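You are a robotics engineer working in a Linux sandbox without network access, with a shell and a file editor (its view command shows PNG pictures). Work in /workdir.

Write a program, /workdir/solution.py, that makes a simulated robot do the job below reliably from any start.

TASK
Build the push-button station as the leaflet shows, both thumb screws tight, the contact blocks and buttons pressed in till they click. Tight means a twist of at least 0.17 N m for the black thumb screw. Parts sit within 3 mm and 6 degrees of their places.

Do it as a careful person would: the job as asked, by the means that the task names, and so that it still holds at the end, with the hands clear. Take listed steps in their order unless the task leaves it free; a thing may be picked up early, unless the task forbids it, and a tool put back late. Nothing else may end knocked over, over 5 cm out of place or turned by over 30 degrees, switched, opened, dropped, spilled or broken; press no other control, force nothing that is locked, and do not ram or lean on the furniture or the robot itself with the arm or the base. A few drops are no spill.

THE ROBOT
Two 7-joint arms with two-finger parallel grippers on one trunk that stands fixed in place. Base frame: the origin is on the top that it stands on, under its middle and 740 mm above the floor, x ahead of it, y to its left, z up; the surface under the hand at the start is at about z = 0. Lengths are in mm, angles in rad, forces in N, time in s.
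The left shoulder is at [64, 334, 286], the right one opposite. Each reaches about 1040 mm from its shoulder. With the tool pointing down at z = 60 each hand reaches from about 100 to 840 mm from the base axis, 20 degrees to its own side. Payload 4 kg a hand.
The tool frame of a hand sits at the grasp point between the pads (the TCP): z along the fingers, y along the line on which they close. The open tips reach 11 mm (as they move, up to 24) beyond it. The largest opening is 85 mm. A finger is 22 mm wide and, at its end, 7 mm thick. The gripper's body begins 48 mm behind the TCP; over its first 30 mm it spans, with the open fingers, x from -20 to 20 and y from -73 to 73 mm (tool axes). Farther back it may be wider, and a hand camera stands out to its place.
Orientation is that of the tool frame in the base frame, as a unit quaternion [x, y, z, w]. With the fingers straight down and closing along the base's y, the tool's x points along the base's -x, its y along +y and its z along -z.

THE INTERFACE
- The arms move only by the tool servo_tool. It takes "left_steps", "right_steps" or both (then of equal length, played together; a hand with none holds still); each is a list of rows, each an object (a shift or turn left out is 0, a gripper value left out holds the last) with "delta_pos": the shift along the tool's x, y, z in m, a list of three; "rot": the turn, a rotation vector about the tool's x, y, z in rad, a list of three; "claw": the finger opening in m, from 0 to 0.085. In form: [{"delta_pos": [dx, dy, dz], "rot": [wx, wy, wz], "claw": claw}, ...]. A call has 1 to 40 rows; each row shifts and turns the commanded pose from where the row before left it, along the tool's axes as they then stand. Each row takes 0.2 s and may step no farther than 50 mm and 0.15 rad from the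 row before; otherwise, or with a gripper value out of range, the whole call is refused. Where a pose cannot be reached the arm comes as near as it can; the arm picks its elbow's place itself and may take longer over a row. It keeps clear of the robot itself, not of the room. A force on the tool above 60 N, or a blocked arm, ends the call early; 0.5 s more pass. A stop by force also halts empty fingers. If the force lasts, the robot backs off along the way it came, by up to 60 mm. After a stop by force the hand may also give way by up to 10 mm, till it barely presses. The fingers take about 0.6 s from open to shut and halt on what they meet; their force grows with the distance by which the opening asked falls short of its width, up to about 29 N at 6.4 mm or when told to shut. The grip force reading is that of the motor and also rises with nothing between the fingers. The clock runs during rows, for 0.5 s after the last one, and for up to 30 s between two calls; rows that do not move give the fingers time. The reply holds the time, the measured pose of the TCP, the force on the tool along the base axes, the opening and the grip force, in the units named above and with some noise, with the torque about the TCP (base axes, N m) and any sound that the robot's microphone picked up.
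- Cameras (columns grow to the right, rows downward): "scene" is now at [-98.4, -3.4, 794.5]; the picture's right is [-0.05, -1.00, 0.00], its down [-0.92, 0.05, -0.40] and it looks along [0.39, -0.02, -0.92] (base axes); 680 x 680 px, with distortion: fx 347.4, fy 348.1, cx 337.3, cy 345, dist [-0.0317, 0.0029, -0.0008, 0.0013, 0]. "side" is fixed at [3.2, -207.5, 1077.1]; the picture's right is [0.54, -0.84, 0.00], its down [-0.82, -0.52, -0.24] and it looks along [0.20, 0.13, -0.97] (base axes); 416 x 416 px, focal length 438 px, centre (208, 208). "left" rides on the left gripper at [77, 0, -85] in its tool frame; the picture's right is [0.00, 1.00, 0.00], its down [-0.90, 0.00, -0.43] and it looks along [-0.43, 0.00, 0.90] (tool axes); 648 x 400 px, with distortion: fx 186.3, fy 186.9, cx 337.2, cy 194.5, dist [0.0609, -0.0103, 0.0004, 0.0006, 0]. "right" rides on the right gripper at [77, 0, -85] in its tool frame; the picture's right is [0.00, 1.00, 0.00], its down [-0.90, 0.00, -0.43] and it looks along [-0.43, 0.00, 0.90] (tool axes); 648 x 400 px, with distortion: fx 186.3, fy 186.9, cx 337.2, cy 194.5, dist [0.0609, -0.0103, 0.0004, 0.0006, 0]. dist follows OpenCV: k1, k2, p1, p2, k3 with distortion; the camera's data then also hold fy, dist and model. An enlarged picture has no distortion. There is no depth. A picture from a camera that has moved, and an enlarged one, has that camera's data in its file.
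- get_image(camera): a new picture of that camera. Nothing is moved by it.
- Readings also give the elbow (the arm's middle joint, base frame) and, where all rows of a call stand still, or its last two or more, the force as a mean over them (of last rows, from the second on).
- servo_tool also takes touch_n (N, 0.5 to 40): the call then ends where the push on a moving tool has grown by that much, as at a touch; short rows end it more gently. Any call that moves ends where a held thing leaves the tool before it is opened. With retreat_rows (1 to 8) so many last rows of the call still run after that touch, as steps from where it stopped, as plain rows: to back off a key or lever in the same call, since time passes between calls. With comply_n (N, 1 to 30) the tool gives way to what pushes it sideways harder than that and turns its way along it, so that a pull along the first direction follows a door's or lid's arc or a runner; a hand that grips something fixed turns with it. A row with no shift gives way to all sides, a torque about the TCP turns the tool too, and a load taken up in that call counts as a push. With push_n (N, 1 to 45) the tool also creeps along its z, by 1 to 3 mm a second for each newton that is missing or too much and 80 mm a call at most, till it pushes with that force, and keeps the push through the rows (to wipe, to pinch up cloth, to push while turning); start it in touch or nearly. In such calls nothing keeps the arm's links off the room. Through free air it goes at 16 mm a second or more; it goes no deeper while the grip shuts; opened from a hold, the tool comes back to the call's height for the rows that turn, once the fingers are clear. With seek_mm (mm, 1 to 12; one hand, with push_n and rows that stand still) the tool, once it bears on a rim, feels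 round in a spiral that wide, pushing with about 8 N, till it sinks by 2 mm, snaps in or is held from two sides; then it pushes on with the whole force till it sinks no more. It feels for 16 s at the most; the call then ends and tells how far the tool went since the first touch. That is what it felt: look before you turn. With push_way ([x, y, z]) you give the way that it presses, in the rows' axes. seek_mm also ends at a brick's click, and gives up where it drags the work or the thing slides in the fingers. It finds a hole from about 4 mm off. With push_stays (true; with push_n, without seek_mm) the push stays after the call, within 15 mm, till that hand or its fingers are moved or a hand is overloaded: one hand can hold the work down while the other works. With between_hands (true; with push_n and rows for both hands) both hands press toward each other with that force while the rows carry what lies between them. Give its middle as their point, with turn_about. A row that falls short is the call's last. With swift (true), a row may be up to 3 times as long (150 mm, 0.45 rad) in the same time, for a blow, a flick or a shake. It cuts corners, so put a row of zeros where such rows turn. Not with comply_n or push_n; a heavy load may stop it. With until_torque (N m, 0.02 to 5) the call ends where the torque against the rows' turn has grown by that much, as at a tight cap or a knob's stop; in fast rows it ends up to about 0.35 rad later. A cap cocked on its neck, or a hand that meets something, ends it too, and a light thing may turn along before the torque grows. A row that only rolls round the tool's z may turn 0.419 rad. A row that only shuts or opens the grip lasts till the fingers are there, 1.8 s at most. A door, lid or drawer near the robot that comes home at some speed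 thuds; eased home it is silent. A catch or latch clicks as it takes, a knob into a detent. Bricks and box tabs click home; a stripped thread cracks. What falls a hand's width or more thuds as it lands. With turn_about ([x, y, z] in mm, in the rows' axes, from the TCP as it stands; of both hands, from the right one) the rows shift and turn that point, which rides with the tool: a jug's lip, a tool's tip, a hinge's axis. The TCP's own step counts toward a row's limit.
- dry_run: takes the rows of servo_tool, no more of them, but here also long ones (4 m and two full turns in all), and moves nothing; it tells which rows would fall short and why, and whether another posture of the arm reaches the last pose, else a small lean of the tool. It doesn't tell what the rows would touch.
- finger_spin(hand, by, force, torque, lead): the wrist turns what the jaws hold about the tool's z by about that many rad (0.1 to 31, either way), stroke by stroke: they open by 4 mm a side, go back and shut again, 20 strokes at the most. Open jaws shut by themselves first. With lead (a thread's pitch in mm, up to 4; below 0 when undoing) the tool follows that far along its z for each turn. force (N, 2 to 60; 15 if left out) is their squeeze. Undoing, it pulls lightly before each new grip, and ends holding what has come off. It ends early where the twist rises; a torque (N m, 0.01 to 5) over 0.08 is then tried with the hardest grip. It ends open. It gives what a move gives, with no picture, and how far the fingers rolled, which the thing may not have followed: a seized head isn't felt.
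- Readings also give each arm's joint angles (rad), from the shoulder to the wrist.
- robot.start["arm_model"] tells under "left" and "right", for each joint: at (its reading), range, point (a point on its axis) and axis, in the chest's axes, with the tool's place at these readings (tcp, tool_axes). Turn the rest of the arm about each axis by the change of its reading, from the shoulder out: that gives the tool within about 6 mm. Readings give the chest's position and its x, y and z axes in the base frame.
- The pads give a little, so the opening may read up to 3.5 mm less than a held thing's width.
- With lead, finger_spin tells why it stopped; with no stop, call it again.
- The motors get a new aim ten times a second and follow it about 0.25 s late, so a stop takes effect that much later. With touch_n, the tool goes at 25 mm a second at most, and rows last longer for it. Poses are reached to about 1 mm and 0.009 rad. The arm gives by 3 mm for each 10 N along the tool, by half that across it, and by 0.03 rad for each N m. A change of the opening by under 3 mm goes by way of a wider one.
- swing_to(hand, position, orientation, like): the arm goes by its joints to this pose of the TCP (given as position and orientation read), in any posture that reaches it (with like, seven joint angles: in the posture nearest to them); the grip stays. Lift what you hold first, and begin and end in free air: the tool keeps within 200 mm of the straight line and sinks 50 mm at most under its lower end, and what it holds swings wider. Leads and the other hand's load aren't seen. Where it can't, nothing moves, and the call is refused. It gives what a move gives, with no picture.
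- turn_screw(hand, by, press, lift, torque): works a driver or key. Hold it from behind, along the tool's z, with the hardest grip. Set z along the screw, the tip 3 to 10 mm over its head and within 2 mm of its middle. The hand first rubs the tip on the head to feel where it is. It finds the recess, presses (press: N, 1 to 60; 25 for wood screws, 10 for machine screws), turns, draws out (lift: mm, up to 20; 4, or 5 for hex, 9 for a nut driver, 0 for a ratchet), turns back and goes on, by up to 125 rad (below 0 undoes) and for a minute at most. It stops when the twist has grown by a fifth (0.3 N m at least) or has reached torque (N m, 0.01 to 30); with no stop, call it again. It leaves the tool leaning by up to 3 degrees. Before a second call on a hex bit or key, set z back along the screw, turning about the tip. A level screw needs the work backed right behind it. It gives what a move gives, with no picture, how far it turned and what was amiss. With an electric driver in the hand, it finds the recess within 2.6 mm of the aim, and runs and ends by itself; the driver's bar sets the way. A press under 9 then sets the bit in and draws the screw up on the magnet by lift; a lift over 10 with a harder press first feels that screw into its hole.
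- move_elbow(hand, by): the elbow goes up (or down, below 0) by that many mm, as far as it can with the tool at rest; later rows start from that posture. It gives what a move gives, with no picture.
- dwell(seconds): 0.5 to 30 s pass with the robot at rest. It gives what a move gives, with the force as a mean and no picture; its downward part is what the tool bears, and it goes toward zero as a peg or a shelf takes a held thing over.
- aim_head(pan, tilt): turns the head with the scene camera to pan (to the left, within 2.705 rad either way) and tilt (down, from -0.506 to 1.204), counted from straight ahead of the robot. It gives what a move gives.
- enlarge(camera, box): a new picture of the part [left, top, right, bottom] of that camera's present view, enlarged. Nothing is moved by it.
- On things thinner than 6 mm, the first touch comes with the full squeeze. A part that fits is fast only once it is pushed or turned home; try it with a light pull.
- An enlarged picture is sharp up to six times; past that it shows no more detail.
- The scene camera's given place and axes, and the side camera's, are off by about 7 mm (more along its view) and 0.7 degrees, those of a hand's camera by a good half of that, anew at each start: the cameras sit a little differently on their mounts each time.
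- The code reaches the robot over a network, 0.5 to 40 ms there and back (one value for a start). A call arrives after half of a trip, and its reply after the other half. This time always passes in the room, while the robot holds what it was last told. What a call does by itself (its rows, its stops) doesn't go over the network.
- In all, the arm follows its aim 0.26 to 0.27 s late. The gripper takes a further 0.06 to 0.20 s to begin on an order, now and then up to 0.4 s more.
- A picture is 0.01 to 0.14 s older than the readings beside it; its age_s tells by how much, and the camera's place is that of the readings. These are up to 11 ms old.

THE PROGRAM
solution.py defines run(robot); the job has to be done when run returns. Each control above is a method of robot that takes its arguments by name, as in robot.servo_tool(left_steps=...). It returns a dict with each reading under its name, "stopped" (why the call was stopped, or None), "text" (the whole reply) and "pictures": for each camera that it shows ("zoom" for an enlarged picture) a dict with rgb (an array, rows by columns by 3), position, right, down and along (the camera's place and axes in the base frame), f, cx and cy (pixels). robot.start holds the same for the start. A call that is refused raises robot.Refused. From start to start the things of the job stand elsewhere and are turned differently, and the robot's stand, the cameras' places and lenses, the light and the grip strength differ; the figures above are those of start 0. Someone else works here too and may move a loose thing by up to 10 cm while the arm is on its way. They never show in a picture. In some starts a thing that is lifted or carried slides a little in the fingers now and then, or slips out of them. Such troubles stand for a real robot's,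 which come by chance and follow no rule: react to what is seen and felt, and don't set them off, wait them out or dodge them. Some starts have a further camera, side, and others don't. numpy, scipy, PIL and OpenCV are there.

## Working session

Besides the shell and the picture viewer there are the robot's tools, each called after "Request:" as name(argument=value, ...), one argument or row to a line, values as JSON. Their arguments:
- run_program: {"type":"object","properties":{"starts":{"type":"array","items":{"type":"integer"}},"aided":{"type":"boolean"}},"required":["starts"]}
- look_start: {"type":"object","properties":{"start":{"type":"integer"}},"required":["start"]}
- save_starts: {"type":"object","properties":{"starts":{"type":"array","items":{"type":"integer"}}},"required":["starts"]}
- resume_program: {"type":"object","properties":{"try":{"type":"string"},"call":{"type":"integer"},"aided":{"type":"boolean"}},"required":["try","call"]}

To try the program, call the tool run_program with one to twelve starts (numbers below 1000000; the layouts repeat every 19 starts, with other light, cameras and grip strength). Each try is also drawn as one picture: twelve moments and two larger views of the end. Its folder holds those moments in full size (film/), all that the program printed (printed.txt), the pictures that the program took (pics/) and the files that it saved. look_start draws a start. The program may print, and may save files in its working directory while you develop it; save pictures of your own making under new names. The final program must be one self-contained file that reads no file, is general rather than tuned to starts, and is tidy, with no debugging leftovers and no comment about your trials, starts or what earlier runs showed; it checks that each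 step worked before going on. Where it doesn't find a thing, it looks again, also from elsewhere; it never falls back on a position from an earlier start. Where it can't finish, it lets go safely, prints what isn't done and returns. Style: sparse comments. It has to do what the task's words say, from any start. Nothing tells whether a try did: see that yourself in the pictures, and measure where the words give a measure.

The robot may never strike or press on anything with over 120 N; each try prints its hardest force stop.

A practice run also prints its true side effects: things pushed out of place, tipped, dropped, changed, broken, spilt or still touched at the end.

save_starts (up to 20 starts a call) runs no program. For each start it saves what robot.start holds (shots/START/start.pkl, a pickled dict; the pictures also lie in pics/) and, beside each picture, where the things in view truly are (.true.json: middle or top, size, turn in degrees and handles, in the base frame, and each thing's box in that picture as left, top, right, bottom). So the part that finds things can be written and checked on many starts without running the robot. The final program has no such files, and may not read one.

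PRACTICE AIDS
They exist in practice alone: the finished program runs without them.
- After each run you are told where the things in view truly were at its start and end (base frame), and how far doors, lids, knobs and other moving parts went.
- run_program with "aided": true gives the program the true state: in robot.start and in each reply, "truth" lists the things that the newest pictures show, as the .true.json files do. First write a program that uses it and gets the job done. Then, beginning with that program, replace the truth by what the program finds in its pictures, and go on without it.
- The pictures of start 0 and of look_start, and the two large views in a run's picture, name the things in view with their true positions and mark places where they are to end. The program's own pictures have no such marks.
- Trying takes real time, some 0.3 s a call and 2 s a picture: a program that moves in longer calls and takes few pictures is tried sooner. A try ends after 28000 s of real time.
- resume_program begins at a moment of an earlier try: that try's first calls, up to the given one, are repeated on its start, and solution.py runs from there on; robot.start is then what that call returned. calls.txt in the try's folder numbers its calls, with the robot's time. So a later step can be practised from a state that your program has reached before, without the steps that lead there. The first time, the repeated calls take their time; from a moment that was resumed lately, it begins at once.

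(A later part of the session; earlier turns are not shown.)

```bash
cd /workdir; cat src/10_geometry.py src/40_arm.py
```

```text
"""Builds the push-button station: contact blocks, cover, thumb screws, legend plates, buttons.

Lengths are in mm, angles in rad, poses are 4 x 4 matrices. The frame of the box and of the parts
in it has x to the right and y to the back, as seen from the side marked FRONT.
"""
from collections import namedtuple
from functools import cache, cached_property, lru_cache
from itertools import accumulate, islice, product

import cv2
import numpy as np
from scipy.optimize import least_squares
from scipy.spatial import ConvexHull, cKDTree
from scipy.spatial.transform import Rotation

# ---------------------------------------------------------------- poses

DOWN = np.diag([-1.0, 1.0, -1.0, 1.0])
HANDS = ("left", "right")


def pose(position=(0, 0, 0), axes=np.eye(3)):
    T = np.eye(4)
    T[:3, :3], T[:3, 3] = axes, position
    return T


def shift(x=0.0, y=0.0, z=0.0):
    return pose((x, y, z))


def turn(x=0.0, y=0.0, z=0.0):
    return pose(axes=cv2.Rodrigues(np.array([x, y, z], float))[0])


def inv(T):
    return pose(-T[:3, 3] @ T[:3, :3], T[:3, :3].T)


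def apply(T, points):
    return np.asarray(points, float) @ T[:3, :3].T + T[:3, 3]


def unit(v):
    return v / np.maximum(np.linalg.norm(v, axis=-1, keepdims=True), 1e-9)


def rotvec(T):
    sine = np.array([T[2, 1] - T[1, 2], T[0, 2] - T[2, 0], T[1, 0] - T[0, 1]]) / 2
    size, cosine = np.sqrt(sine @ sine), (T[0, 0] + T[1, 1] + T[2, 2] - 1) / 2
    if cosine < -0.9:
        return Rotation.from_matrix(T[:3, :3]).as_rotvec()
    return sine * np.arctan2(size, cosine) / max(size, 1e-12)


def tilt_of(T):
    return np.arccos(np.clip(T[2, 2], -1, 1))


def yaw_of(T):
    return np.arctan2(T[1, 0] - T[0, 1], T[0, 0] + T[1, 1])


def levelled(T):
    return shift(*T[:3, 3]) @ turn(z=yaw_of(T))


def apart(A, B):
    return np.linalg.norm(A[:3, 3] - B[:3, 3]), np.linalg.norm(rotvec(inv(A) @ B))


def between(A, B, part):
    return pose(A[:3, 3] + part * (B[:3, 3] - A[:3, 3]), (A @ turn(*part * rotvec(inv(A) @ B)))[:3, :3])


def sphere_points(count):
    z = 1 - (2 * np.arange(count) + 1) / count
    angle = np.arange(count) * np.pi * (3 - np.sqrt(5))
    return np.c_[np.sqrt(1 - z * z) * np.cos(angle), np.sqrt(1 - z * z) * np.sin(angle), z]


# ---------------------------------------------------------------- arms

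class Trouble(Exception):
    pass


def tip_length(width):
    return np.sqrt(57.15 ** 2 - (width / 2 - 5.5) ** 2) - 32.8


@cache
def hand_boxes(width):
    """Low and high corners of the boxes that make up a hand; the first four are its fingers."""
    half, tip = width / 2, tip_length(width)
    side = [(11, half, half + 7.5, tip - 38, tip), (9, half + 7.5, half + 14.5, tip - 42, tip - 8),
            (15, half - 1, half + 35, tip - 62, tip - 39), (20, 0, max(half + 35, 66), -100, min(tip - 60, -48))]
    boxes = [([-x, min(s * a, s * b), low], [x, max(s * a, s * b), high]) for x, a, b, low, high in side for s in (-1, 1)]
    boxes += [([-38, -38, -150], [38, 38, -100]), ([-57, -18, -122], [-31, 18, -83]), ([38, -14, -128], [101, 14, -82])]
    return np.array(boxes, float)


CORNERS = np.array(list(product((0, 1), repeat=3)))
SIDES = np.array([[1, 0], [0, -1], [-1, 0], [0, 1]])


def box_distances(boxes, points):
    """For each box, how far the nearest of the points (3 x N) is; zero if one lies inside."""
    middles, halves = np.float32(boxes.mean(1).T[..., None]), np.float32((boxes[:, 1] - boxes[:, 0]).T[..., None] / 2)
    squares = sum(np.maximum(np.abs(axis - middle) - half, 0) ** 2 for axis, middle, half in zip(points, middles, halves))
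    return np.sqrt(squares.min(1, initial=1e6))


class Chain:
    """An arm's kinematics, from the robot's own model."""

    def __init__(self, start, hand):
        model, chest = start["arm_model"][hand], pose(start["chest position"], np.transpose(start["chest axes"]))
        self.limits = np.array(model["range"])
        self.points = apply(chest, model["point"] + [model["tcp"]])
        self.axes = unit(np.array(model["axis"]) @ chest[:3, :3].T)
        self.tool = chest[:3, :3] @ np.transpose(model["tool_axes"])
        self.points, self.axes, tool = self.forward(-np.array(model["at"]))
        self.tool = tool[:3, :3]

    def forward(self, joints):
        turns = np.array(list(accumulate((cv2.Rodrigues(v)[0] for v in self.axes * np.asarray(joints)[:, None]), np.dot)))
        links = (turns @ (self.points[1:] - self.points[:-1])[..., None])[..., 0]
        points = np.concatenate([self.points[:1], links]).cumsum(0)
        return points, (turns @ self.axes[..., None])[..., 0], pose(points[7], turns[6] @ self.tool)

    def solve(self, T, swivel=0.0, near=None):
        """Joint angles for this pose with the third one given, or None."""
        if near is None:
            upper, lower, hand = (np.linalg.norm(self.points[a] - self.points[a + 2]) for a in (1, 3, 5))
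            wrist = T[:3, 3] - hand * T[:3, 2] - self.points[1]
            span = np.linalg.norm(wrist)
            bend = np.arccos(np.clip((span ** 2 - upper ** 2 - lower ** 2) / (2 * upper * lower), -1, 1))
            if not 0.25 < bend < self.limits[3, 1] + 0.03:
                return None
            side, ahead = lower * np.sin(bend) * np.sin(swivel), lower * np.sin(bend) * np.cos(swivel)
            flat = np.sqrt(max(wrist[0] ** 2 + wrist[1] ** 2 - side ** 2, 1))
            heading = np.arctan2(wrist[1], wrist[0]) - np.arctan2(side * self.axes[2, 2], flat)
            pitch = np.arctan2(flat, wrist[2]) - np.arctan2(ahead, upper + lower * np.cos(bend))
            joints = np.array([heading * self.axes[0, 2], pitch, swivel, bend, 0, 0, 0])
            M = self.tool @ self.forward(joints)[2][:3, :3].T @ T[:3, :3] @ self.tool.T
            joints[4:] = (np.arctan2(M[1, 2], M[0, 2]) * self.axes[4, 2], np.arccos(np.clip(M[2, 2], -1, 1)),
                          np.arctan2(M[2, 1], -M[2, 0]) * self.axes[6, 2])
        else:
            joints = np.array(near, float)
        free = [0, 1, 3, 4, 5, 6]
        for _ in range(15):
            points, axes, tool = self.forward(joints)
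            error = np.r_[T[:3, 3] - points[7], 300 * rotvec(T @ inv(tool))]
            if np.abs(error).max() < 0.5:
                if near is None:
                    joints = (joints + np.pi) % (2 * np.pi) - np.pi
                return joints if self.slack(joints).min() > 0.04 else None
            J = np.c_[np.cross(axes, points[7] - points[:7]), 300 * axes].T[:, free]
            joints[free] += np.clip(np.linalg.solve(J.T @ J + 30 * np.eye(6), J.T @ error), -0.4, 0.4)
        return None

    def slack(self, joints):
        return np.minimum(joints - self.limits[:, 0], self.limits[:, 1] - joints)

    def strain(self, joints):
        """How awkward a posture is: near its limits the arm shifts its elbow by itself."""
        return np.maximum(0, np.array([0.6, 0.5, 0.5, 0.15, 0.6, 0.25, 0.9]) - self.slack(joints)) @ [2, 2, 2, 8, 2, 4, 2] \
            + 0.6 * abs(joints[2]) + 3 * max(0, 0.3 - abs(joints[5]))

    @lru_cache(8)
    def balls(self, joints):
        """Centres and radii of balls that cover the arm from above its shoulder on; the last one is the hand."""
        p, _, tool = self.forward(joints)
        centres = [p[a] + np.arange(first, count + 1)[:, None] / count * (p[b] - p[a])
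                   for a, b, first, count in ((1, 3, 2, 9), (3, 5, 1, 7), (5, 6, 1, 3))]
        return np.concatenate(centres + [apply(tool, [[10, 0, -70]])]), np.r_[np.full(17, 52.0), 68, 105]


def robot_points(chains):
    """Points on the trunk and on the columns that carry the shoulders."""
    rings = [lifted(circle(57), z) for z in range(0, 50, 6)]
    rings += [lifted(walk(rectangle(210, 56, -27), 4)[0], z) for z in range(72, 112, 6)]
    rings += [lifted(circle(26, -10 - 0.15 * (z - 100), sides=16), z) for z in range(100, 800, 12)]
    rings += [np.array([-80, 0, 810]) + 75 * sphere_points(150)]
    columns = {hand: np.concatenate([lifted(circle(48 if z < 170 else 56, *chain.points[0, :2]), z) for z in range(0, 340, 7)])
               for hand, chain in chains.items()}
    return np.concatenate(rings), columns


class Cloud:
    def __init__(self, points):
        self.points, self.columns = points, np.float32(points.T).copy()
        self.tree = cKDTree(points[np.unique(np.round(points / 5), axis=0, return_index=True)[1]])

    def distances(self, points, limit):
        """Roughly how far these points are from the cloud, or infinity beyond the limit."""
        return self.tree.query(points, eps=0.02, distance_upper_bound=limit)[0]

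    def within(self, T, low, high):
        """The points (3 x N) inside a box in the frame T."""
        x, y, z = local = np.float32(T[:3, :3].T) @ self.columns - np.float32(T[:3, 3] @ T[:3, :3])[:, None]
        return local[:, (x > low[0]) & (x < high[0]) & (y > low[1]) & (y < high[1]) & (z > low[2]) & (z < high[2])]


class Room:
    """What the arms must keep clear of."""

    def __init__(self, chains):
        self.things, self.chains = [], chains
        self.table = np.c_[SIDES, [3000] * 4]
        self.trunk, self.columns = robot_points(chains)

    def cloud(self, without=()):
        points = [apply(thing.T, thing.shape.hull) for thing in self.things if thing not in without and not thing.held]
        return Cloud(np.concatenate(points + [self.trunk, *self.columns.values()]))

    def on_table(self, points, sides=4):
        """How far inside the table's far, right, near and left edges the points lie."""
        return (self.table[:sides, 2] - points[:, :2] @ self.table[:sides, :2].T).min(1)

    def off_walls(self, points):
        return self.on_table(points, 2)

    def hand_room(self, cloud, T, width, reach=30.0):
        """Free space round the fingers and round the rest of the hand, up to the reach."""
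        boxes = hand_boxes(round(width))
        corners = apply(T, boxes[:, CORNERS, [0, 1, 2]].reshape(-1, 3))
        gaps = np.minimum(corners[:, 2], self.off_walls(corners) - 15).reshape(-1, 8).min(1)
        points = cloud.within(T, (-57 - reach, -78 - reach, -150 - reach), (101 + reach, 78 + reach, 25 + reach))
        gaps[8:] = np.minimum(gaps[8:], box_distances(boxes[8:], points[:, points[2] < reach - 82]))
        points = points[:, np.abs(points[0]) < 20 + reach]
        points[1] = np.abs(points[1])
        gaps[:8] = np.minimum(gaps[:8], box_distances(boxes[1:8:2], points).repeat(2))
        return min(gaps[:4].min(), reach), min(gaps[4:].min(), reach)

    def arm_room(self, cloud, hand, joints, other_joints):
        centres, radii = self.chains[hand].balls(tuple(joints))
        others, other_radii = self.chains[other(hand)].balls(tuple(other_joints))
        spans = np.linalg.norm(centres[:, None] - others, axis=2) - radii[:, None] - other_radii
        centres, radii = centres[:-1], radii[:-1]
        return min((cloud.distances(centres[2:], 100) - radii[2:]).min(), spans.min(),
                   (np.minimum(self.off_walls(centres) - 20, centres[:, 2]) - radii).min())


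def other(hand):
    return HANDS[hand == "left"]


def row(start, end):
    step = inv(start) @ end
    return {"delta_pos": (step[:3, 3] / 1000).tolist(), "rot": rotvec(step).tolist()}


# A part in a hand, the grasp that was meant, and the part's pose in the tool frame.
Load = namedtuple("Load", "thing grasp grip")


class Body:
    """The robot's moves, with the commanded poses and the last readings."""

    def __init__(self, robot):
        self.robot, self.reply = robot, robot.start
        self.chains = {hand: Chain(robot.start, hand) for hand in HANDS}
        self.room = Room(self.chains)
        self.aim = {hand: self.tool(hand) for hand in HANDS}
        self.load = dict.fromkeys(HANDS)
        self.sounds = ""

    def tool(self, hand):
        return pose(self.reply[f"{hand}_position"], Rotation.from_quat(self.reply[f"{hand}_orientation"]).as_matrix())

    def joints(self, hand):
        return np.array(self.reply[f"{hand}_joint angles"])

    def width(self, hand):
        return self.reply[f"{hand}_width"]

    def force(self, hand):
        return np.array(self.reply.get(f"{hand}_mean force") or self.reply[f"{hand}_ft_force"])

    def solids(self, without=None):
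        """Convex solids, each as points on it, that cover the robot, leaving out one arm."""
        solids = [self.room.trunk[self.room.trunk[:, 2] < 112], self.room.trunk[abs(self.room.trunk[:, 2] - 350) < 250]]
        for hand in HANDS:
            points, _, tool = self.chains[hand].forward(self.joints(hand))
            solids.append(self.room.columns[hand][::5])
            if hand != without:
                solids += [np.r_[a + 58 * SIGHTS[::3], b + 58 * SIGHTS[::3]] for a, b in zip(points[:6], points[1:7])]
                solids.append(apply(tool, hand_boxes(round(self.width(hand)))[:, CORNERS, [0, 1, 2]].reshape(-1, 3)))
        return solids

    def note(self, reply):
        self.reply = reply
        self.sounds += " ".join(line for line in reply["text"].splitlines() if "sound" in line or "heard" in line)
        return reply["stopped"]

    def servo(self, hand, rows, **options):
        return self.note(self.robot.servo_tool(**{f"{hand}_steps": rows}, **options))

    def rest(self, hand, rows=1):
        self.servo(hand, [{}] * rows)

    def open(self, hand, width):
        self.servo(hand, [{"claw": float(np.clip(width, 0, 85)) / 1000}] * 2)

    def glide(self, hand, T, step=30.0, touch=None):
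        """Go straight to T. With touch, say whether something stopped the hand; else a stop is trouble."""
        start = self.aim[hand]
        length, angle = apart(start, T)
        count = int(np.ceil(max(length / step, angle / min(0.12, step / 150), 1)))
        way = [between(start, T, i / count) for i in range(count + 1)]
        rows = [row(a, b) for a, b in zip(way, way[1:])] + ([] if touch else [{}])
        for i in range(0, len(rows), 40):
            stopped = self.servo(hand, rows[i:i + 40], **({"touch_n": touch} if touch else {}))
            if stopped:
                self.aim[hand] = self.tool(hand)
                if touch and "row's line" in stopped:
                    done = (self.tool(hand) - start)[:3, 3] @ (T - start)[:3, 3] / max(length, 1e-6) ** 2
                    self.aim[hand] = between(start, T, np.clip(done, 0, 1))
                    return True
                raise Trouble(f"the {hand} hand was stopped: {stopped}")
        self.aim[hand] = T
        if apart(self.tool(hand), T)[0] > 12:
            self.aim[hand] = self.tool(hand)
            raise Trouble(f"the {hand} hand fell short")
        return False

    def trim(self, hand, T, within=0.3):
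        """Take out the small error with which the arm has come to T."""
        for _ in range(8):
            length, angle = apart(self.tool(hand), T)
            if length > 6 or np.linalg.norm((self.tool(hand) - T)[:3, 3] * [1, 1, 0.6]) < within and angle < 0.012:
                break
            if self.servo(hand, [row(self.tool(hand), between(self.tool(hand), T, 0.8)), {}]):
                self.aim[hand] = self.tool(hand)
                raise Trouble(f"the {hand} hand was stopped")
        self.aim[hand] = T

    def push(self, hand, force, rows, **options):
        """Press straight down."""
        self.servo(hand, [{}] * rows, push_n=force, push_way=(-self.tool(hand)[2, :3]).tolist(), **options)
        self.aim[hand] = self.tool(hand)

    def ease(self, hand):
        for _ in range(3):
            if self.force(hand)[2] < 3:
                break
            self.push(hand, 1, 7)

    def carried(self, hand):
        """The part in this hand, with its pose brought up to date."""
        load = self.load[hand]
        load.thing.T = self.tool(hand) @ load.grip
        return load.thing

    def posture(self, cloud, hand, poses, margin=12.0):
        """The easiest posture in which the arm passes through these poses: (strain, joints at each) or None."""
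        chain, best = self.chains[hand], None
        for swivel in (0.0, 0.45, -0.45, 0.9, -0.9):
            if best and best[0] < 0.6 * abs(swivel) + 0.2:
                break
            found = []
            for T in poses:
                joints = chain.solve(T, swivel, found[-1] if found else None)
                if joints is None or self.room.arm_room(cloud, hand, joints, self.parked(other(hand))) < margin:
                    break
                found.append(joints)
            else:
                strain = max(map(chain.strain, found))
                if not best or strain < best[0]:
                    best = strain, found
        return best

    def parked(self, hand):
        heading = 0.5 if hand == "left" else 0.0
        return np.array([heading * self.chains[hand].axes[0, 2], -0.3, 0, 1.3, 0, 1.3, 0])

    def free_space(self, cloud, hand, joints):
        tool = self.chains[hand].forward(joints)[2]
        gaps = [*self.room.hand_room(cloud, tool, self.width(hand)),
                self.room.arm_room(cloud, hand, joints, self.joints(other(hand))) + 10]
        if self.load[hand]:
            thing, _, grip = self.load[hand]
            points = apply(tool @ grip, thing.shape.hull[::7])
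            gaps += [cloud.distances(points, 40).min() - 3, points[:, 2].min()]
        return min(gaps)

    def way_room(self, cloud, hand, stops):
        """The least free space on a way through these postures."""
        least = np.inf
        for start, end in zip(stops, stops[1:]):
            for part in np.linspace(0, 1, int(np.abs(end - start).max() / 0.04) + 3)[1:]:
                least = min(least, self.free_space(cloud, hand, start + part * (end - start)))
                if least <= 0:
                    return least
        return least

    def ways(self, cloud, hand, start, end):
        """Ways between two postures, the simplest first."""
        chain = self.chains[hand]

        def moved(joints, offset):
            found = chain.solve(shift(*offset) @ chain.forward(joints)[2], near=joints)
            return joints if found is None else found

        def freer(joints):
            options = [moved(joints, offset) for offset in (*lifted(circle(110, sides=8), 40), *lifted(circle(60, sides=8), 0))]
            return max(options, key=lambda option: self.free_space(cloud, hand, option) + 3 * self.way_room(cloud, hand, [joints, option]))

        def tucked(joints):
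            return np.array([joints[0], -0.1, 0, 2.0, 0, 1.2, joints[6]])

        def vias(a, b):
            yield []
            yield [moved((a + b) / 2, (0, 0, 80))]
            a_high, b_high = moved(a, (0, 0, 90)), moved(b, (0, 0, 90))
            yield from ([a_high], [b_high], [a_high, b_high], [moved(a, (0, 0, 200)), moved(b, (0, 0, 200))],
                        [a_high, tucked(a), tucked(b), b_high], [a_high, self.parked(hand), b_high])

        yield from ([start, *via, end] for via in vias(start, end))
        a, b = freer(start), freer(end)
        yield from ([start, a, *via, b, end] for via in vias(a, b))

    def swing(self, hand, joints, T=None, splits=3):
        chain, start = self.chains[hand], self.joints(hand)
        T = chain.forward(joints)[2] if T is None else T
        try:
            stopped = self.note(self.robot.swing_to(hand=hand, position=T[:3, 3].tolist(), like=joints.tolist(),
                                                    orientation=Rotation.from_matrix(T[:3, :3]).as_quat().tolist()))
        except self.robot.Refused as refusal:
            if not splits:
                raise Trouble(f"the {hand} arm can't get there: {refusal}")
            self.swing(hand, (start + joints) / 2, splits=splits - 1)
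            return self.swing(hand, joints, T, splits - 1)
        self.aim[hand] = self.tool(hand) if stopped else T
        if stopped:
            raise Trouble(f"the {hand} arm was stopped: {stopped}")

    def travel(self, hand, joints, T=None):
        """Swing to a posture, by way of others where the direct way is tight."""
        start, cloud = self.joints(hand), self.room.cloud()
        enough = min(22, *(max(self.free_space(cloud, hand, end) - 1, 3) for end in (start, joints)))
        best, best_room = None, 0
        for way in self.ways(cloud, hand, start, joints):
            room = self.way_room(cloud, hand, way)
            if room > best_room + 2:
                best, best_room = way, room
            if best_room >= enough:
                break
        if not best:
            raise Trouble(f"there is no free way for the {hand} arm")
        for stop in best[1:-1]:
            if np.abs(stop - self.joints(hand)).max() > 0.05:
                self.swing(hand, stop)
        self.swing(hand, joints, T)

    def park(self, hand):
        if np.abs(self.joints(hand) - self.parked(hand)).max() > 0.3:
            self.travel(hand, self.parked(hand))

    def bring(self, reach):
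        self.park(other(reach.hand))
        self.travel(reach.hand, reach.joints, reach.hover)
```

```bash
cd /workdir; cat src/42_plans.py; cat dev/spy.py
```

```text
# ---------------------------------------------------------------- planning

# Where parts are pinched: middle, turn of the closing line, width, how far the tips pass the middle, demerit.
BEZEL = [((0, 0, 25.6), 0, 30, 3.5, 0), ((0, 0, 25.6), 0, 30, -1, 0.3), ((0, 0, 11), 0, 22, 6, 0.3), ((0, 0, 11), 0, 22, 2.5, 0.6)]
PINCHES = {
    "block": [((0, 0, 22), 90, 21.9, 5, 0), ((0, 0, 22), 90, 21.9, 1.5, 0.5), ((0, 0, 18), 0, 33.9, 5, 0.3),
              ((0, 0, 18), 0, 33.9, 1, 0.6)],
    "cover": [((x, 0, 8), 0, 57.8, 3.5, abs(x) / 40) for x in (0, -22, 22, -44, 44, -64, 64, -82, 82)],
    "screw": [((0, 0, 26), 0, 22.5, 5, 0), ((0, 0, 26), 0, 22.5, 2.5, 0.5)],
    "plate": [*(((x, 17.5, 7.5), 0, 11.8, 1.5, abs(x) / 20) for x in (0, -9, 9)),
              ((0, 14, 6), 90, 35.8, 3, 0.8), ((0, 3, 4), 90, 35.8, 1.5, 1.2), ((0, -9, 4), 90, 35.8, 1.5, 1.5)],
    "button": BEZEL, "red button": [((0, 0, 41), 0, 34.8, 6, 0), *BEZEL]}
# How far a hand may lean while it puts a part in its place, and the tilts at which it may lay a part aside.
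LEANS = {"block": 16, "cover": 16, "screw": 61, "plate": 16, "button": 46}
LIES = {"block": (0, 90, -90), "cover": (0,), "screw": (66, -66), "plate": (0, 90, -90), "button": (0, 82, -82)}
STEEPEST = np.radians(66)
HOVER = 80.0

# A hand's way to the pose T: the pose from which it closes in, the posture there, and the opening.
Reach = namedtuple("Reach", "cost hand T hover joints opening")
Plan = namedtuple("Plan", "cost thing grasp reach direct")


def cheapest(options):
    return min((option for option in options if option), key=lambda option: option.cost, default=None)


def lean_of(T):
    return np.pi - tilt_of(T)


def spins(shape):
    count = shape.symmetry or 24
    return [turn(z=2 * np.pi * i / count) for i in range(count)]


class Grasp:
    """A hand's pose T in a part's frame: from above, turned by yaw and leaning about its closing line."""

    def __init__(self, shape, yaw, lean, middle, width, depth, demerit):
        self.shape, self.yaw, self.lean, self.width, self.demerit = shape, yaw, lean, width, demerit
        self.T = shift(*middle) @ turn(z=yaw) @ turn(y=lean) @ DOWN @ shift(z=depth - tip_length(width))

    @cached_property
    def fits(self):
        return box_distances(hand_boxes(round(self.width + 2)), apply(inv(self.T), self.shape.hull).T).min() > 0.3


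@cache
def grasps(kind):
    """On flat parts, a leaning hand stays back so that the fingers' corners go no deeper."""
    shape, sort = SHAPES[kind], kind.split()[-1]
    leans = np.radians([*range(-180, 180, 15), -7.5, 7.5, -22.5, 22.5])
    return [Grasp(shape, np.radians(yaw + spin), lean, middle, width,
                  depth - (sort in ("plate", "cover") and abs(lean) < 0.6) * 11 * abs(np.tan(lean)), demerit)
            for middle, yaw, width, depth, demerit in PINCHES.get(kind) or PINCHES[sort]
            for spin in range(0, 360, 180 if shape.symmetry else 15) for lean in leans
            if width > 20 or abs(lean) < 0.2]


def cramped(gap, ample):
    return ample ** 0.5 * max(0, 1 - gap / ample) ** 2


def good_enough(options):
    """The first option that costs next to nothing, else the cheapest."""
    best = None
    for option in options:
        best = cheapest([best, option])
        if best and best.cost < 0.1:
            break
    return best


class Planner:
    """Plans for the room as it stands now; the part to be moved, and any that are ignored, are no obstacles."""

    def __init__(self, body, thing=None, ignored=()):
        self.body, self.room, self.thing = body, body.room, thing
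        self.cloud, self.known = self.room.cloud([thing, *ignored]), {}

    def remembered(self, function, T, *arguments):
        key = (function.__name__, np.round(T[:3] * [50, 50, 50, 1]).astype(int).tobytes(), *arguments)
            self.known[key] = function(T, *arguments)

    def clearance(self, T, width, placing):
        """The cost of the tightness round a hand that takes or leaves a part at T, and the best opening; or None."""
        least, ample = (0.2, 2.5) if placing else (1.0, 6)
        gaps = np.array(self.room.hand_room(self.cloud, T, width))
        for way in (T @ shift(z=-HOVER), shift(z=30) @ T, shift(z=70) @ T):
            if gaps[0] < least or gaps[1] < 3:
                return None
            gaps = np.minimum(gaps, self.room.hand_room(self.cloud, way, width + 4))
        options = []
        for spare in (12, 8, 4) if placing else (22, 14, 9, 6):
            fingers, body = np.minimum(gaps, self.room.hand_room(self.cloud, T, width + spare))
            if fingers >= least and body >= 3:
                options.append((cramped(min(fingers, spare / 2), ample) + cramped(body, 14), width + spare))
                if fingers >= min(spare / 2, ample):
                    break
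        return min(options, default=None)

    def reach(self, T, hand, width, placing=False):
        room = self.remembered(self.clearance, T, width, placing)
        if not room:
            return None
        back, above = T @ shift(z=-HOVER), shift(z=max(65, 135 - T[2, 3]) if placing else 70) @ T
        poses = [above, T, back] if placing else [back, T, above]
        found = self.body.posture(self.cloud, hand, poses, 6)
        return found and Reach(room[0] + found[0], hand, T, poses[0], found[1][0], room[1])

    def berth(self, hand, grasp, grip, goal):
        """The best way for a hand to bring the part to its goal."""
        if lean_of(goal @ inv(grip)) > np.radians(LEANS[self.thing.sort] + 4):
            return None
        poses = sorted((goal @ spin @ inv(grip) for spin in spins(self.thing.shape)),
                       key=lambda T: -np.trace(T[:3, :3].T @ self.body.aim[hand][:3, :3]))
        return good_enough(self.remembered(self.reach, T, hand, grasp.width, True) for T in poses)

    @cached_property
    def spots(self):
        """Free places on the table and the boards, the best first."""
        grid = lifted(np.array(list(product(range(150, 561, 25), range(-425, 426, 25)))), 0.0)
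        radius = self.thing.shape.radius
        for board in (thing for thing in self.room.things if thing.sort == "board"):
            inside = (board.shape.corners[:, :2].max(0) - np.abs(apply(inv(board.T), grid)[:, :2])).min(1)
            grid[inside > 0, 2] = np.where(inside[inside > 0] > radius + 15, BOARD_TOP, np.nan)
        grid = grid[(grid[:, 2] >= 0) & (self.room.on_table(grid) > 100)]
        free = np.zeros(len(grid))
        for level in (0, BOARD_TOP):
            points = self.cloud.points[(self.cloud.points[:, 2] > level + 2) & (self.cloud.points[:, 2] < 200)]
            free[grid[:, 2] == level] = cKDTree(points[:, :2]).query(grid[grid[:, 2] == level, :2])[0]
        merit = np.minimum(free, radius + 85) - np.linalg.norm(grid - [320, 0, 0], axis=1) / 12
        merit[(free < radius + 25) | (np.linalg.norm(grid - self.thing.middle, axis=1) < 50)] = -np.inf
        found = []
        while len(found) < 6 and np.isfinite(merit.max()):
            found.append(grid[merit.argmax()])
            merit[np.linalg.norm(grid - found[-1], axis=1) < 70] = -np.inf
        return found

    def lies(self, grasp):
        """The tilts at which a part in this grasp can be laid down, the most upright first."""
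        return [lie for lie in np.radians(LIES[self.thing.sort]) if abs(lie + grasp.lean) < STEEPEST
                and (self.thing.sort != "plate" or lie * np.sin(grasp.yaw) >= 0)]

    def siding(self, hand, grasp, grip):
        """The best way for a hand to lay the part aside, as upright as it can."""
        shape = self.thing.shape
        for lie in self.lies(grasp):
            rest = turn(y=lie) @ turn(z=-grasp.yaw) @ shift(*-shape.middle)
            rest[2, 3] -= apply(rest, shape.corners)[:, 2].min()
            best = good_enough(islice(filter(None, (
                self.remembered(self.reach, shift(*spot) @ turn(z=heading) @ rest @ inv(grip), hand, grasp.width, True)
                for spot in self.spots for heading in np.arange(8) * np.pi / 4)), 10))
            if best:
                return best._replace(cost=best.cost + 4 * (abs(lie) - abs(self.lies(grasp)[0])))

    def plan(self, goal=None):
        """The best way to take the part, so as to bring it to the goal or, with none, to lay it aside."""
        def effort(grasp):
            T = self.thing.T @ grasp.T
            if lean_of(T) > STEEPEST or abs(T[2, 1]) > 0.55:
                return np.inf
            if goal is not None:
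                onward = 2.5 * abs(grasp.lean) + 0.6 * (grasp.lean != 0) if abs(np.degrees(grasp.lean)) < LEANS[self.thing.sort] else np.inf
            else:
                onward = min((4 * abs(lie) + (lie + grasp.lean) ** 2 for lie in self.lies(grasp)), default=np.inf)
            slant = 1.5 * lean_of(T) ** 2 + abs(T[2, 1]) * (self.thing.shape.symmetry == 0)
            return grasp.demerit + slant + onward

        def detour(hand, grasp):
            length, angle = apart(self.body.aim[hand], self.thing.T @ grasp.T @ shift(z=-HOVER))
            return 0.4 * min(1, length / 60 + angle / 0.5) + angle / 20 + length / 2000

        options = [(base + detour(hand, grasp), hand, grasp) for grasp in grasps(self.thing.kind)
                   if (base := effort(grasp)) < np.inf for hand in HANDS]
        best, limit = None, np.inf
        for base, hand, grasp in sorted(options, key=lambda option: option[0]):
            if base > limit:
                break
            T = self.thing.T @ grasp.T
            room = self.remembered(self.clearance, T, grasp.width, False) if grasp.fits else None
            reach = room and base + room[0] < (best.cost if best else np.inf) and self.reach(T, hand, grasp.width)
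            if not reach or best and base + reach.cost > best.cost:
                continue
            onward = self.siding(hand, grasp, inv(grasp.T)) if goal is None else self.berth(hand, grasp, inv(grasp.T), goal)
            if onward:
                best = cheapest([best, Plan(base + reach.cost + onward.cost, self.thing, grasp, reach, goal is not None)])
                limit = min(limit, base + 1.5, base + reach.cost + min(onward.cost, 0.9) - 0.1)
        return best

    def lookout(self, spot, hands=HANDS, distance=120.0, heading=None):
        """A pose from which a hand's camera has the spot in sight; with a heading, turned about that way."""
        options = []
        for lean, aside in ((0, (0, 0)), (0, (0, 80)), (0, (0, -80)), (-0.5, (0, 0)), (0.5, (0, 0)), (0, (-90, 0))):
            for yaw in np.arange(12) * np.pi / 6:
                T = shift(*spot) @ turn(z=yaw) @ turn(y=lean) @ DOWN @ shift(*aside, -distance)
                sight = np.linspace(apply(T, [77, 0, -85]), spot + [0, 0, 60], 12)[:-3]
                if min(self.room.hand_room(self.cloud, T, 85)) < 20 or self.cloud.distances(sight, 40).min() < 25:
                    continue
                askew = 0 if heading is None else 1 - np.cos(yaw - heading)
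                for hand in hands:
                    found = self.body.posture(self.cloud, hand, [T])
                    options.append(found and Reach(found[0] + 2 * askew, hand, T, T, found[1][0], 85))
            if any(options):
                return cheapest(options)

    def sweep(self, T, width):
        """The least room round a hand that rolls through a whole turn at T."""
        return min(min(self.room.hand_room(self.cloud, T @ turn(z=angle), width)) for angle in np.arange(16) * np.pi / 8)

    def overhead(self, top, width):
        """The best way to bring a hand with this opening straight down on the part, with its tips at this height."""
        poses = [levelled(self.thing.T) @ turn(z=yaw) @ shift(z=top + tip_length(width)) @ DOWN for yaw in np.arange(12) * np.pi / 6]
        return cheapest(self.reach(T, hand, width, True) for T in poses for hand in HANDS)


def plan_for(body, parts, goal):
    """How to get on with one of these parts: take it to the goal, else turn it, else clear a neighbour away."""
    plan = cheapest(Planner(body, part).plan(goal) for part in parts)
    if not plan or plan.cost > 3:
        aside = cheapest(Planner(body, part).plan() for part in parts if not (plan and part.shifted))
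        plan = cheapest([plan, aside and aside._replace(cost=aside.cost + 2.2)])
    if plan:
        return plan
    for part in parts:
        neighbours = [thing for thing in body.room.things if thing.loose and thing is not part
                      and np.linalg.norm(thing.middle - part.middle) < thing.shape.radius + part.shape.radius + 70]
        for neighbour in sorted(neighbours, key=lambda thing: np.linalg.norm(thing.middle - part.middle)):
            planner = Planner(body, part, [neighbour])
            plan = (planner.plan(goal) or planner.plan()) and Planner(body, neighbour).plan()
            if plan:
                return plan




# ---- development logging
import pickle as _pk, time as _tm, traceback as _tb, functools as _ft, sys as _sys
np.set_printoptions(precision=1,suppress=True,linewidth=250)
_log=open('log.txt','w'); _views=[]; _S={'n':0,'job':None,'calls':0,'t0':_tm.time()}
def L(*a):
    j=_S['job']; print(f"{_S['calls']:4d} {j.body.reply['time'] if j else 0:6.0f}",*a,file=_log,flush=True)
def _P(T): return f"{T[:3,3]} t{np.degrees(tilt_of(T)):.1f} y{np.degrees(yaw_of(T)):.1f}"
def _wrap(cls,name,after=None,before=None):
    f=getattr(cls,name)
    @_ft.wraps(f)
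    def g(self,*a,**k):
        c=before(self,*a,**k) if before else None
        r=f(self,*a,**k)
        if after: after(self,r,c,*a,**k)
        return r
    setattr(cls,name,g)
def _view(self,v,c,name,*a,**k):
    _S['v']=v
    _views.append(dict(name=name,jpg=cv2.imencode('.jpg',v.rgb[...,::-1],[1,95])[1],f=v.f,centre=v.centre,base=v.base.copy(),mount=v.camera.mount.copy(),table=v.camera.table,width=v.width,
        joints={h:self.body.joints(h) for h in HANDS},widths={h:self.body.width(h) for h in HANDS},by=_sys._getframe(2).f_code.co_name,args=(a,k),
        things=[(t.kind,t.T.copy(),t.fitted,t.held) for t in self.room.things],edges=self.room.table.copy()))
_wrap(Eyes,'view',_view)
def V(*show):
    _views[-1]['show']=[(k,T.copy()) for k,T in show]; return f'v{len(_views)-1}'
_Match=Match.__init__
_oldrefine=refine
def refine(*a,**k):
    r=_oldrefine(*a,**k); _S['sup']=r[1][0]; return r
_oldalign=align
def align(*a,**k):
    r=_oldalign(*a,**k); _S['al']=r; return r
_oldrec=recognise
def recognise(*a,**k):
    r=_oldrec(*a,**k); _S['rec']=r; return r
def _m(m): return f"{m.kind} {m.middle} t{np.degrees(tilt_of(m.T)):.0f} s{m.support:.2f} c{m.colour:.0f} sc{m.score:.0f}"
_wrap(Eyes,'adopt',lambda s,r,c,name,spot,kinds,seen:L('adopt',name,V((_S['rec'][0].kind,_S['rec'][0].T)),'TAKEN '+_m(seen[-1]) if len(seen)>c else 'no '+_m(_S['rec'][0])),lambda s,n,sp,k,seen:len(seen))
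_wrap(Eyes,'scan',lambda s,r,c,name,spot,rad:L('scan',name,f'v{c[1]}',spot,'gone',[t.kind for t in c[0] if t not in s.room.things],'missing',s.missing()),lambda s,*a:(list(s.room.things),len(_views)))
_wrap(Eyes,'refresh',lambda s,r,c,h,t:L('refresh',V((t.kind,_S['rec'][0].T)),r,_m(_S['rec'][0]),'moved',t.middle-c),lambda s,h,t:t.middle)
_wrap(Eyes,'confirm',lambda s,r,c,h,t:L('confirm',V((t.kind,t.T)),r,f"s{_S['sup']:.2f}",'moved',t.middle-c),lambda s,h,t:t.middle)
def _inh(s,r,c,h):
    l=s.body.load[h];n=inv(l.grasp.T);mid=l.thing.shape.middle
    L('in_hand',V((l.thing.kind,s.body.tool(h)@l.grip)),r,'change',apply(l.grip,mid)-apply(c,mid),np.degrees(rotvec(l.grip@inv(c))),'vs nominal',apply(l.grip,mid)-apply(n,mid),np.degrees(rotvec(l.grip@inv(n))),[f"{m.support:.2f}/{m.score:.0f}" for m in _S['ms']],'w',s.body.width(h))
def _inh0(s,h): _S['ms']=[]; return s.body.load[h].grip
_S['ms']=[]
def _mm(s,r,c,*a,**k): _S['ms']=_S['ms'][-7:]+[s]
_wrap(Match,'__init__',_mm)
_wrap(Eyes,'in_hand',_inh,_inh0)
_wrap(Eyes,'station',lambda s,r,c,h,sp:L('station',V(*[(t.kind,t.T) for t in [s.box]+[u for u in s.all('cover') if u.fitted]]),r,np.array2string(_S['al'][0]*[1,1,57.3,1,1,57.3],precision=2),np.round(_S['al'][1],2).tolist()))
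_wrap(Eyes,'seat',lambda s,r,c,h,t:L('seat',V((t.kind,t.T if r is None else r)),t.kind,f"s{_S['sup']:.2f}",None if r is None else _P(inv(s.box.T)@r)))
_wrap(Eyes,'calibrate',lambda s,r,c,h,vs:L('calibrate',h,V(('box',s.box.T)),_P(s.box.T),(inv(c)@s.cameras[h].mount)[:3,3],np.degrees(rotvec(inv(c)@s.cameras[h].mount)),[f"{m.support:.2f}" for m in _S['ms']]),lambda s,h,v:s.cameras[h].mount)
_wrap(Eyes,'furnish',lambda s,r,c:L('furnish',s.room.table[:,2],'box',_P(r.T),f'{r.support:.2f}',[f'{t.kind} {_P(t.T)} s{t.support:.2f}' for t in s.room.things if t.sort in('board','leaflet')]))
_oldplan=plan_for
def plan_for(body,parts,goal):
    t=_tm.time();p=_oldplan(body,parts,goal)
    L('PLAN',p and f"{p.thing.kind} {p.reach.hand} cost {p.cost:.1f}/{p.reach.cost:.1f} w{p.grasp.width}+{p.reach.opening-p.grasp.width:.0f} lean {np.degrees(p.grasp.lean):.0f} slant {np.degrees(lean_of(p.reach.T)):.0f} direct {p.direct} at {p.thing.middle}",f'{_tm.time()-t:.1f}s');return p
def _trim(s,r,c,h,T,within=.3): L('trim',_S['calls']-c[0],'from',c[1],'to',np.array2string((s.tool(h)-T)[:3,3],precision=2),f'{np.degrees(apart(s.tool(h),T)[1]):.2f}deg')
_wrap(Body,'trim',_trim,lambda s,h,T,within=.3:(_S['calls'],(s.tool(h)-T)[:3,3]))
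def _txt(r): return ' / '.join(l for l in r['text'].splitlines() if not l.startswith(('left','right','time','chest','head','truth','scene','side')))[:330]
def _where(s,h):
    j=_S['job'];l=s.load[h];return _P(inv(j.eyes.box.T)@s.tool(h)@(l.grip if l else DOWN))
_wrap(Body,'push',lambda s,r,c,h,f,n,**k:L('push',f,k or '',_where(s,h),'F',s.force(h),'w',s.width(h),_txt(s.reply)))
def _glide(s,r,c,h,T,step=30,touch=None):
    if r: L('touch','left',np.round(apart(s.tool(h),T)[0],1),_where(s,h),'F',s.force(h))
_wrap(Body,'glide',_glide)
for _n in ('take','deliver','lay_aside','fasten','recover','hunt','let_go','look_at'):
    _wrap(Job,_n,None,lambda s,*a,_n=_n,**k:L('==',_n,*[getattr(x,'name','') for x in a]))
_wrap(Job,'advance',lambda s,r,c,slot:L('== end',slot.name,'part',bool(slot.part),'done',slot.done,f"real {_tm.time()-_S['t0']:.0f}"))
_wrap(Trouble,'__init__',lambda s,r,c,*a:L('TROUBLE',*a))
class _Robot:
    def __init__(s,r): s.r=r; s.start=r.start; s.Refused=r.Refused
    def __getattr__(s,n):
        def f(**k):
            _S['calls']+=1
            try: r=getattr(s.r,n)(**k)
            except s.Refused as e: L('REFUSED',n,str(e)[:200]); raise
            if n=='finger_spin':
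                b=_S['job'].body;h=k['hand'];q=b.joints(h)[6];b.reply=r;L('spin',k['by'],_where(b,h),'j7',q,r[h+'_joint angles'][6],'w',b.width(h),_txt(r))
            elif n!='enlarge' and 'push_n' not in k and _txt(r).strip() and not ('touch_n' in k and 'heard' not in r['text']) and n!='aim_head': L('said',n,_txt(r))
            return r
        return f
_wrap(Job,'__init__',lambda s,r,c,robot:_S.update(job=s))
_oldrun=run
def run(robot):
    try: _oldrun(_Robot(robot))
    except Exception: _tb.print_exc(limit=-4); L(_tb.format_exc())
    L('END',f"real {_tm.time()-_S['t0']:.0f}")
    _pk.dump(dict(views=_views,start={k:v for k,v in robot.start.items() if k not in('pictures','truth')}),open('views.pkl','wb'))
```

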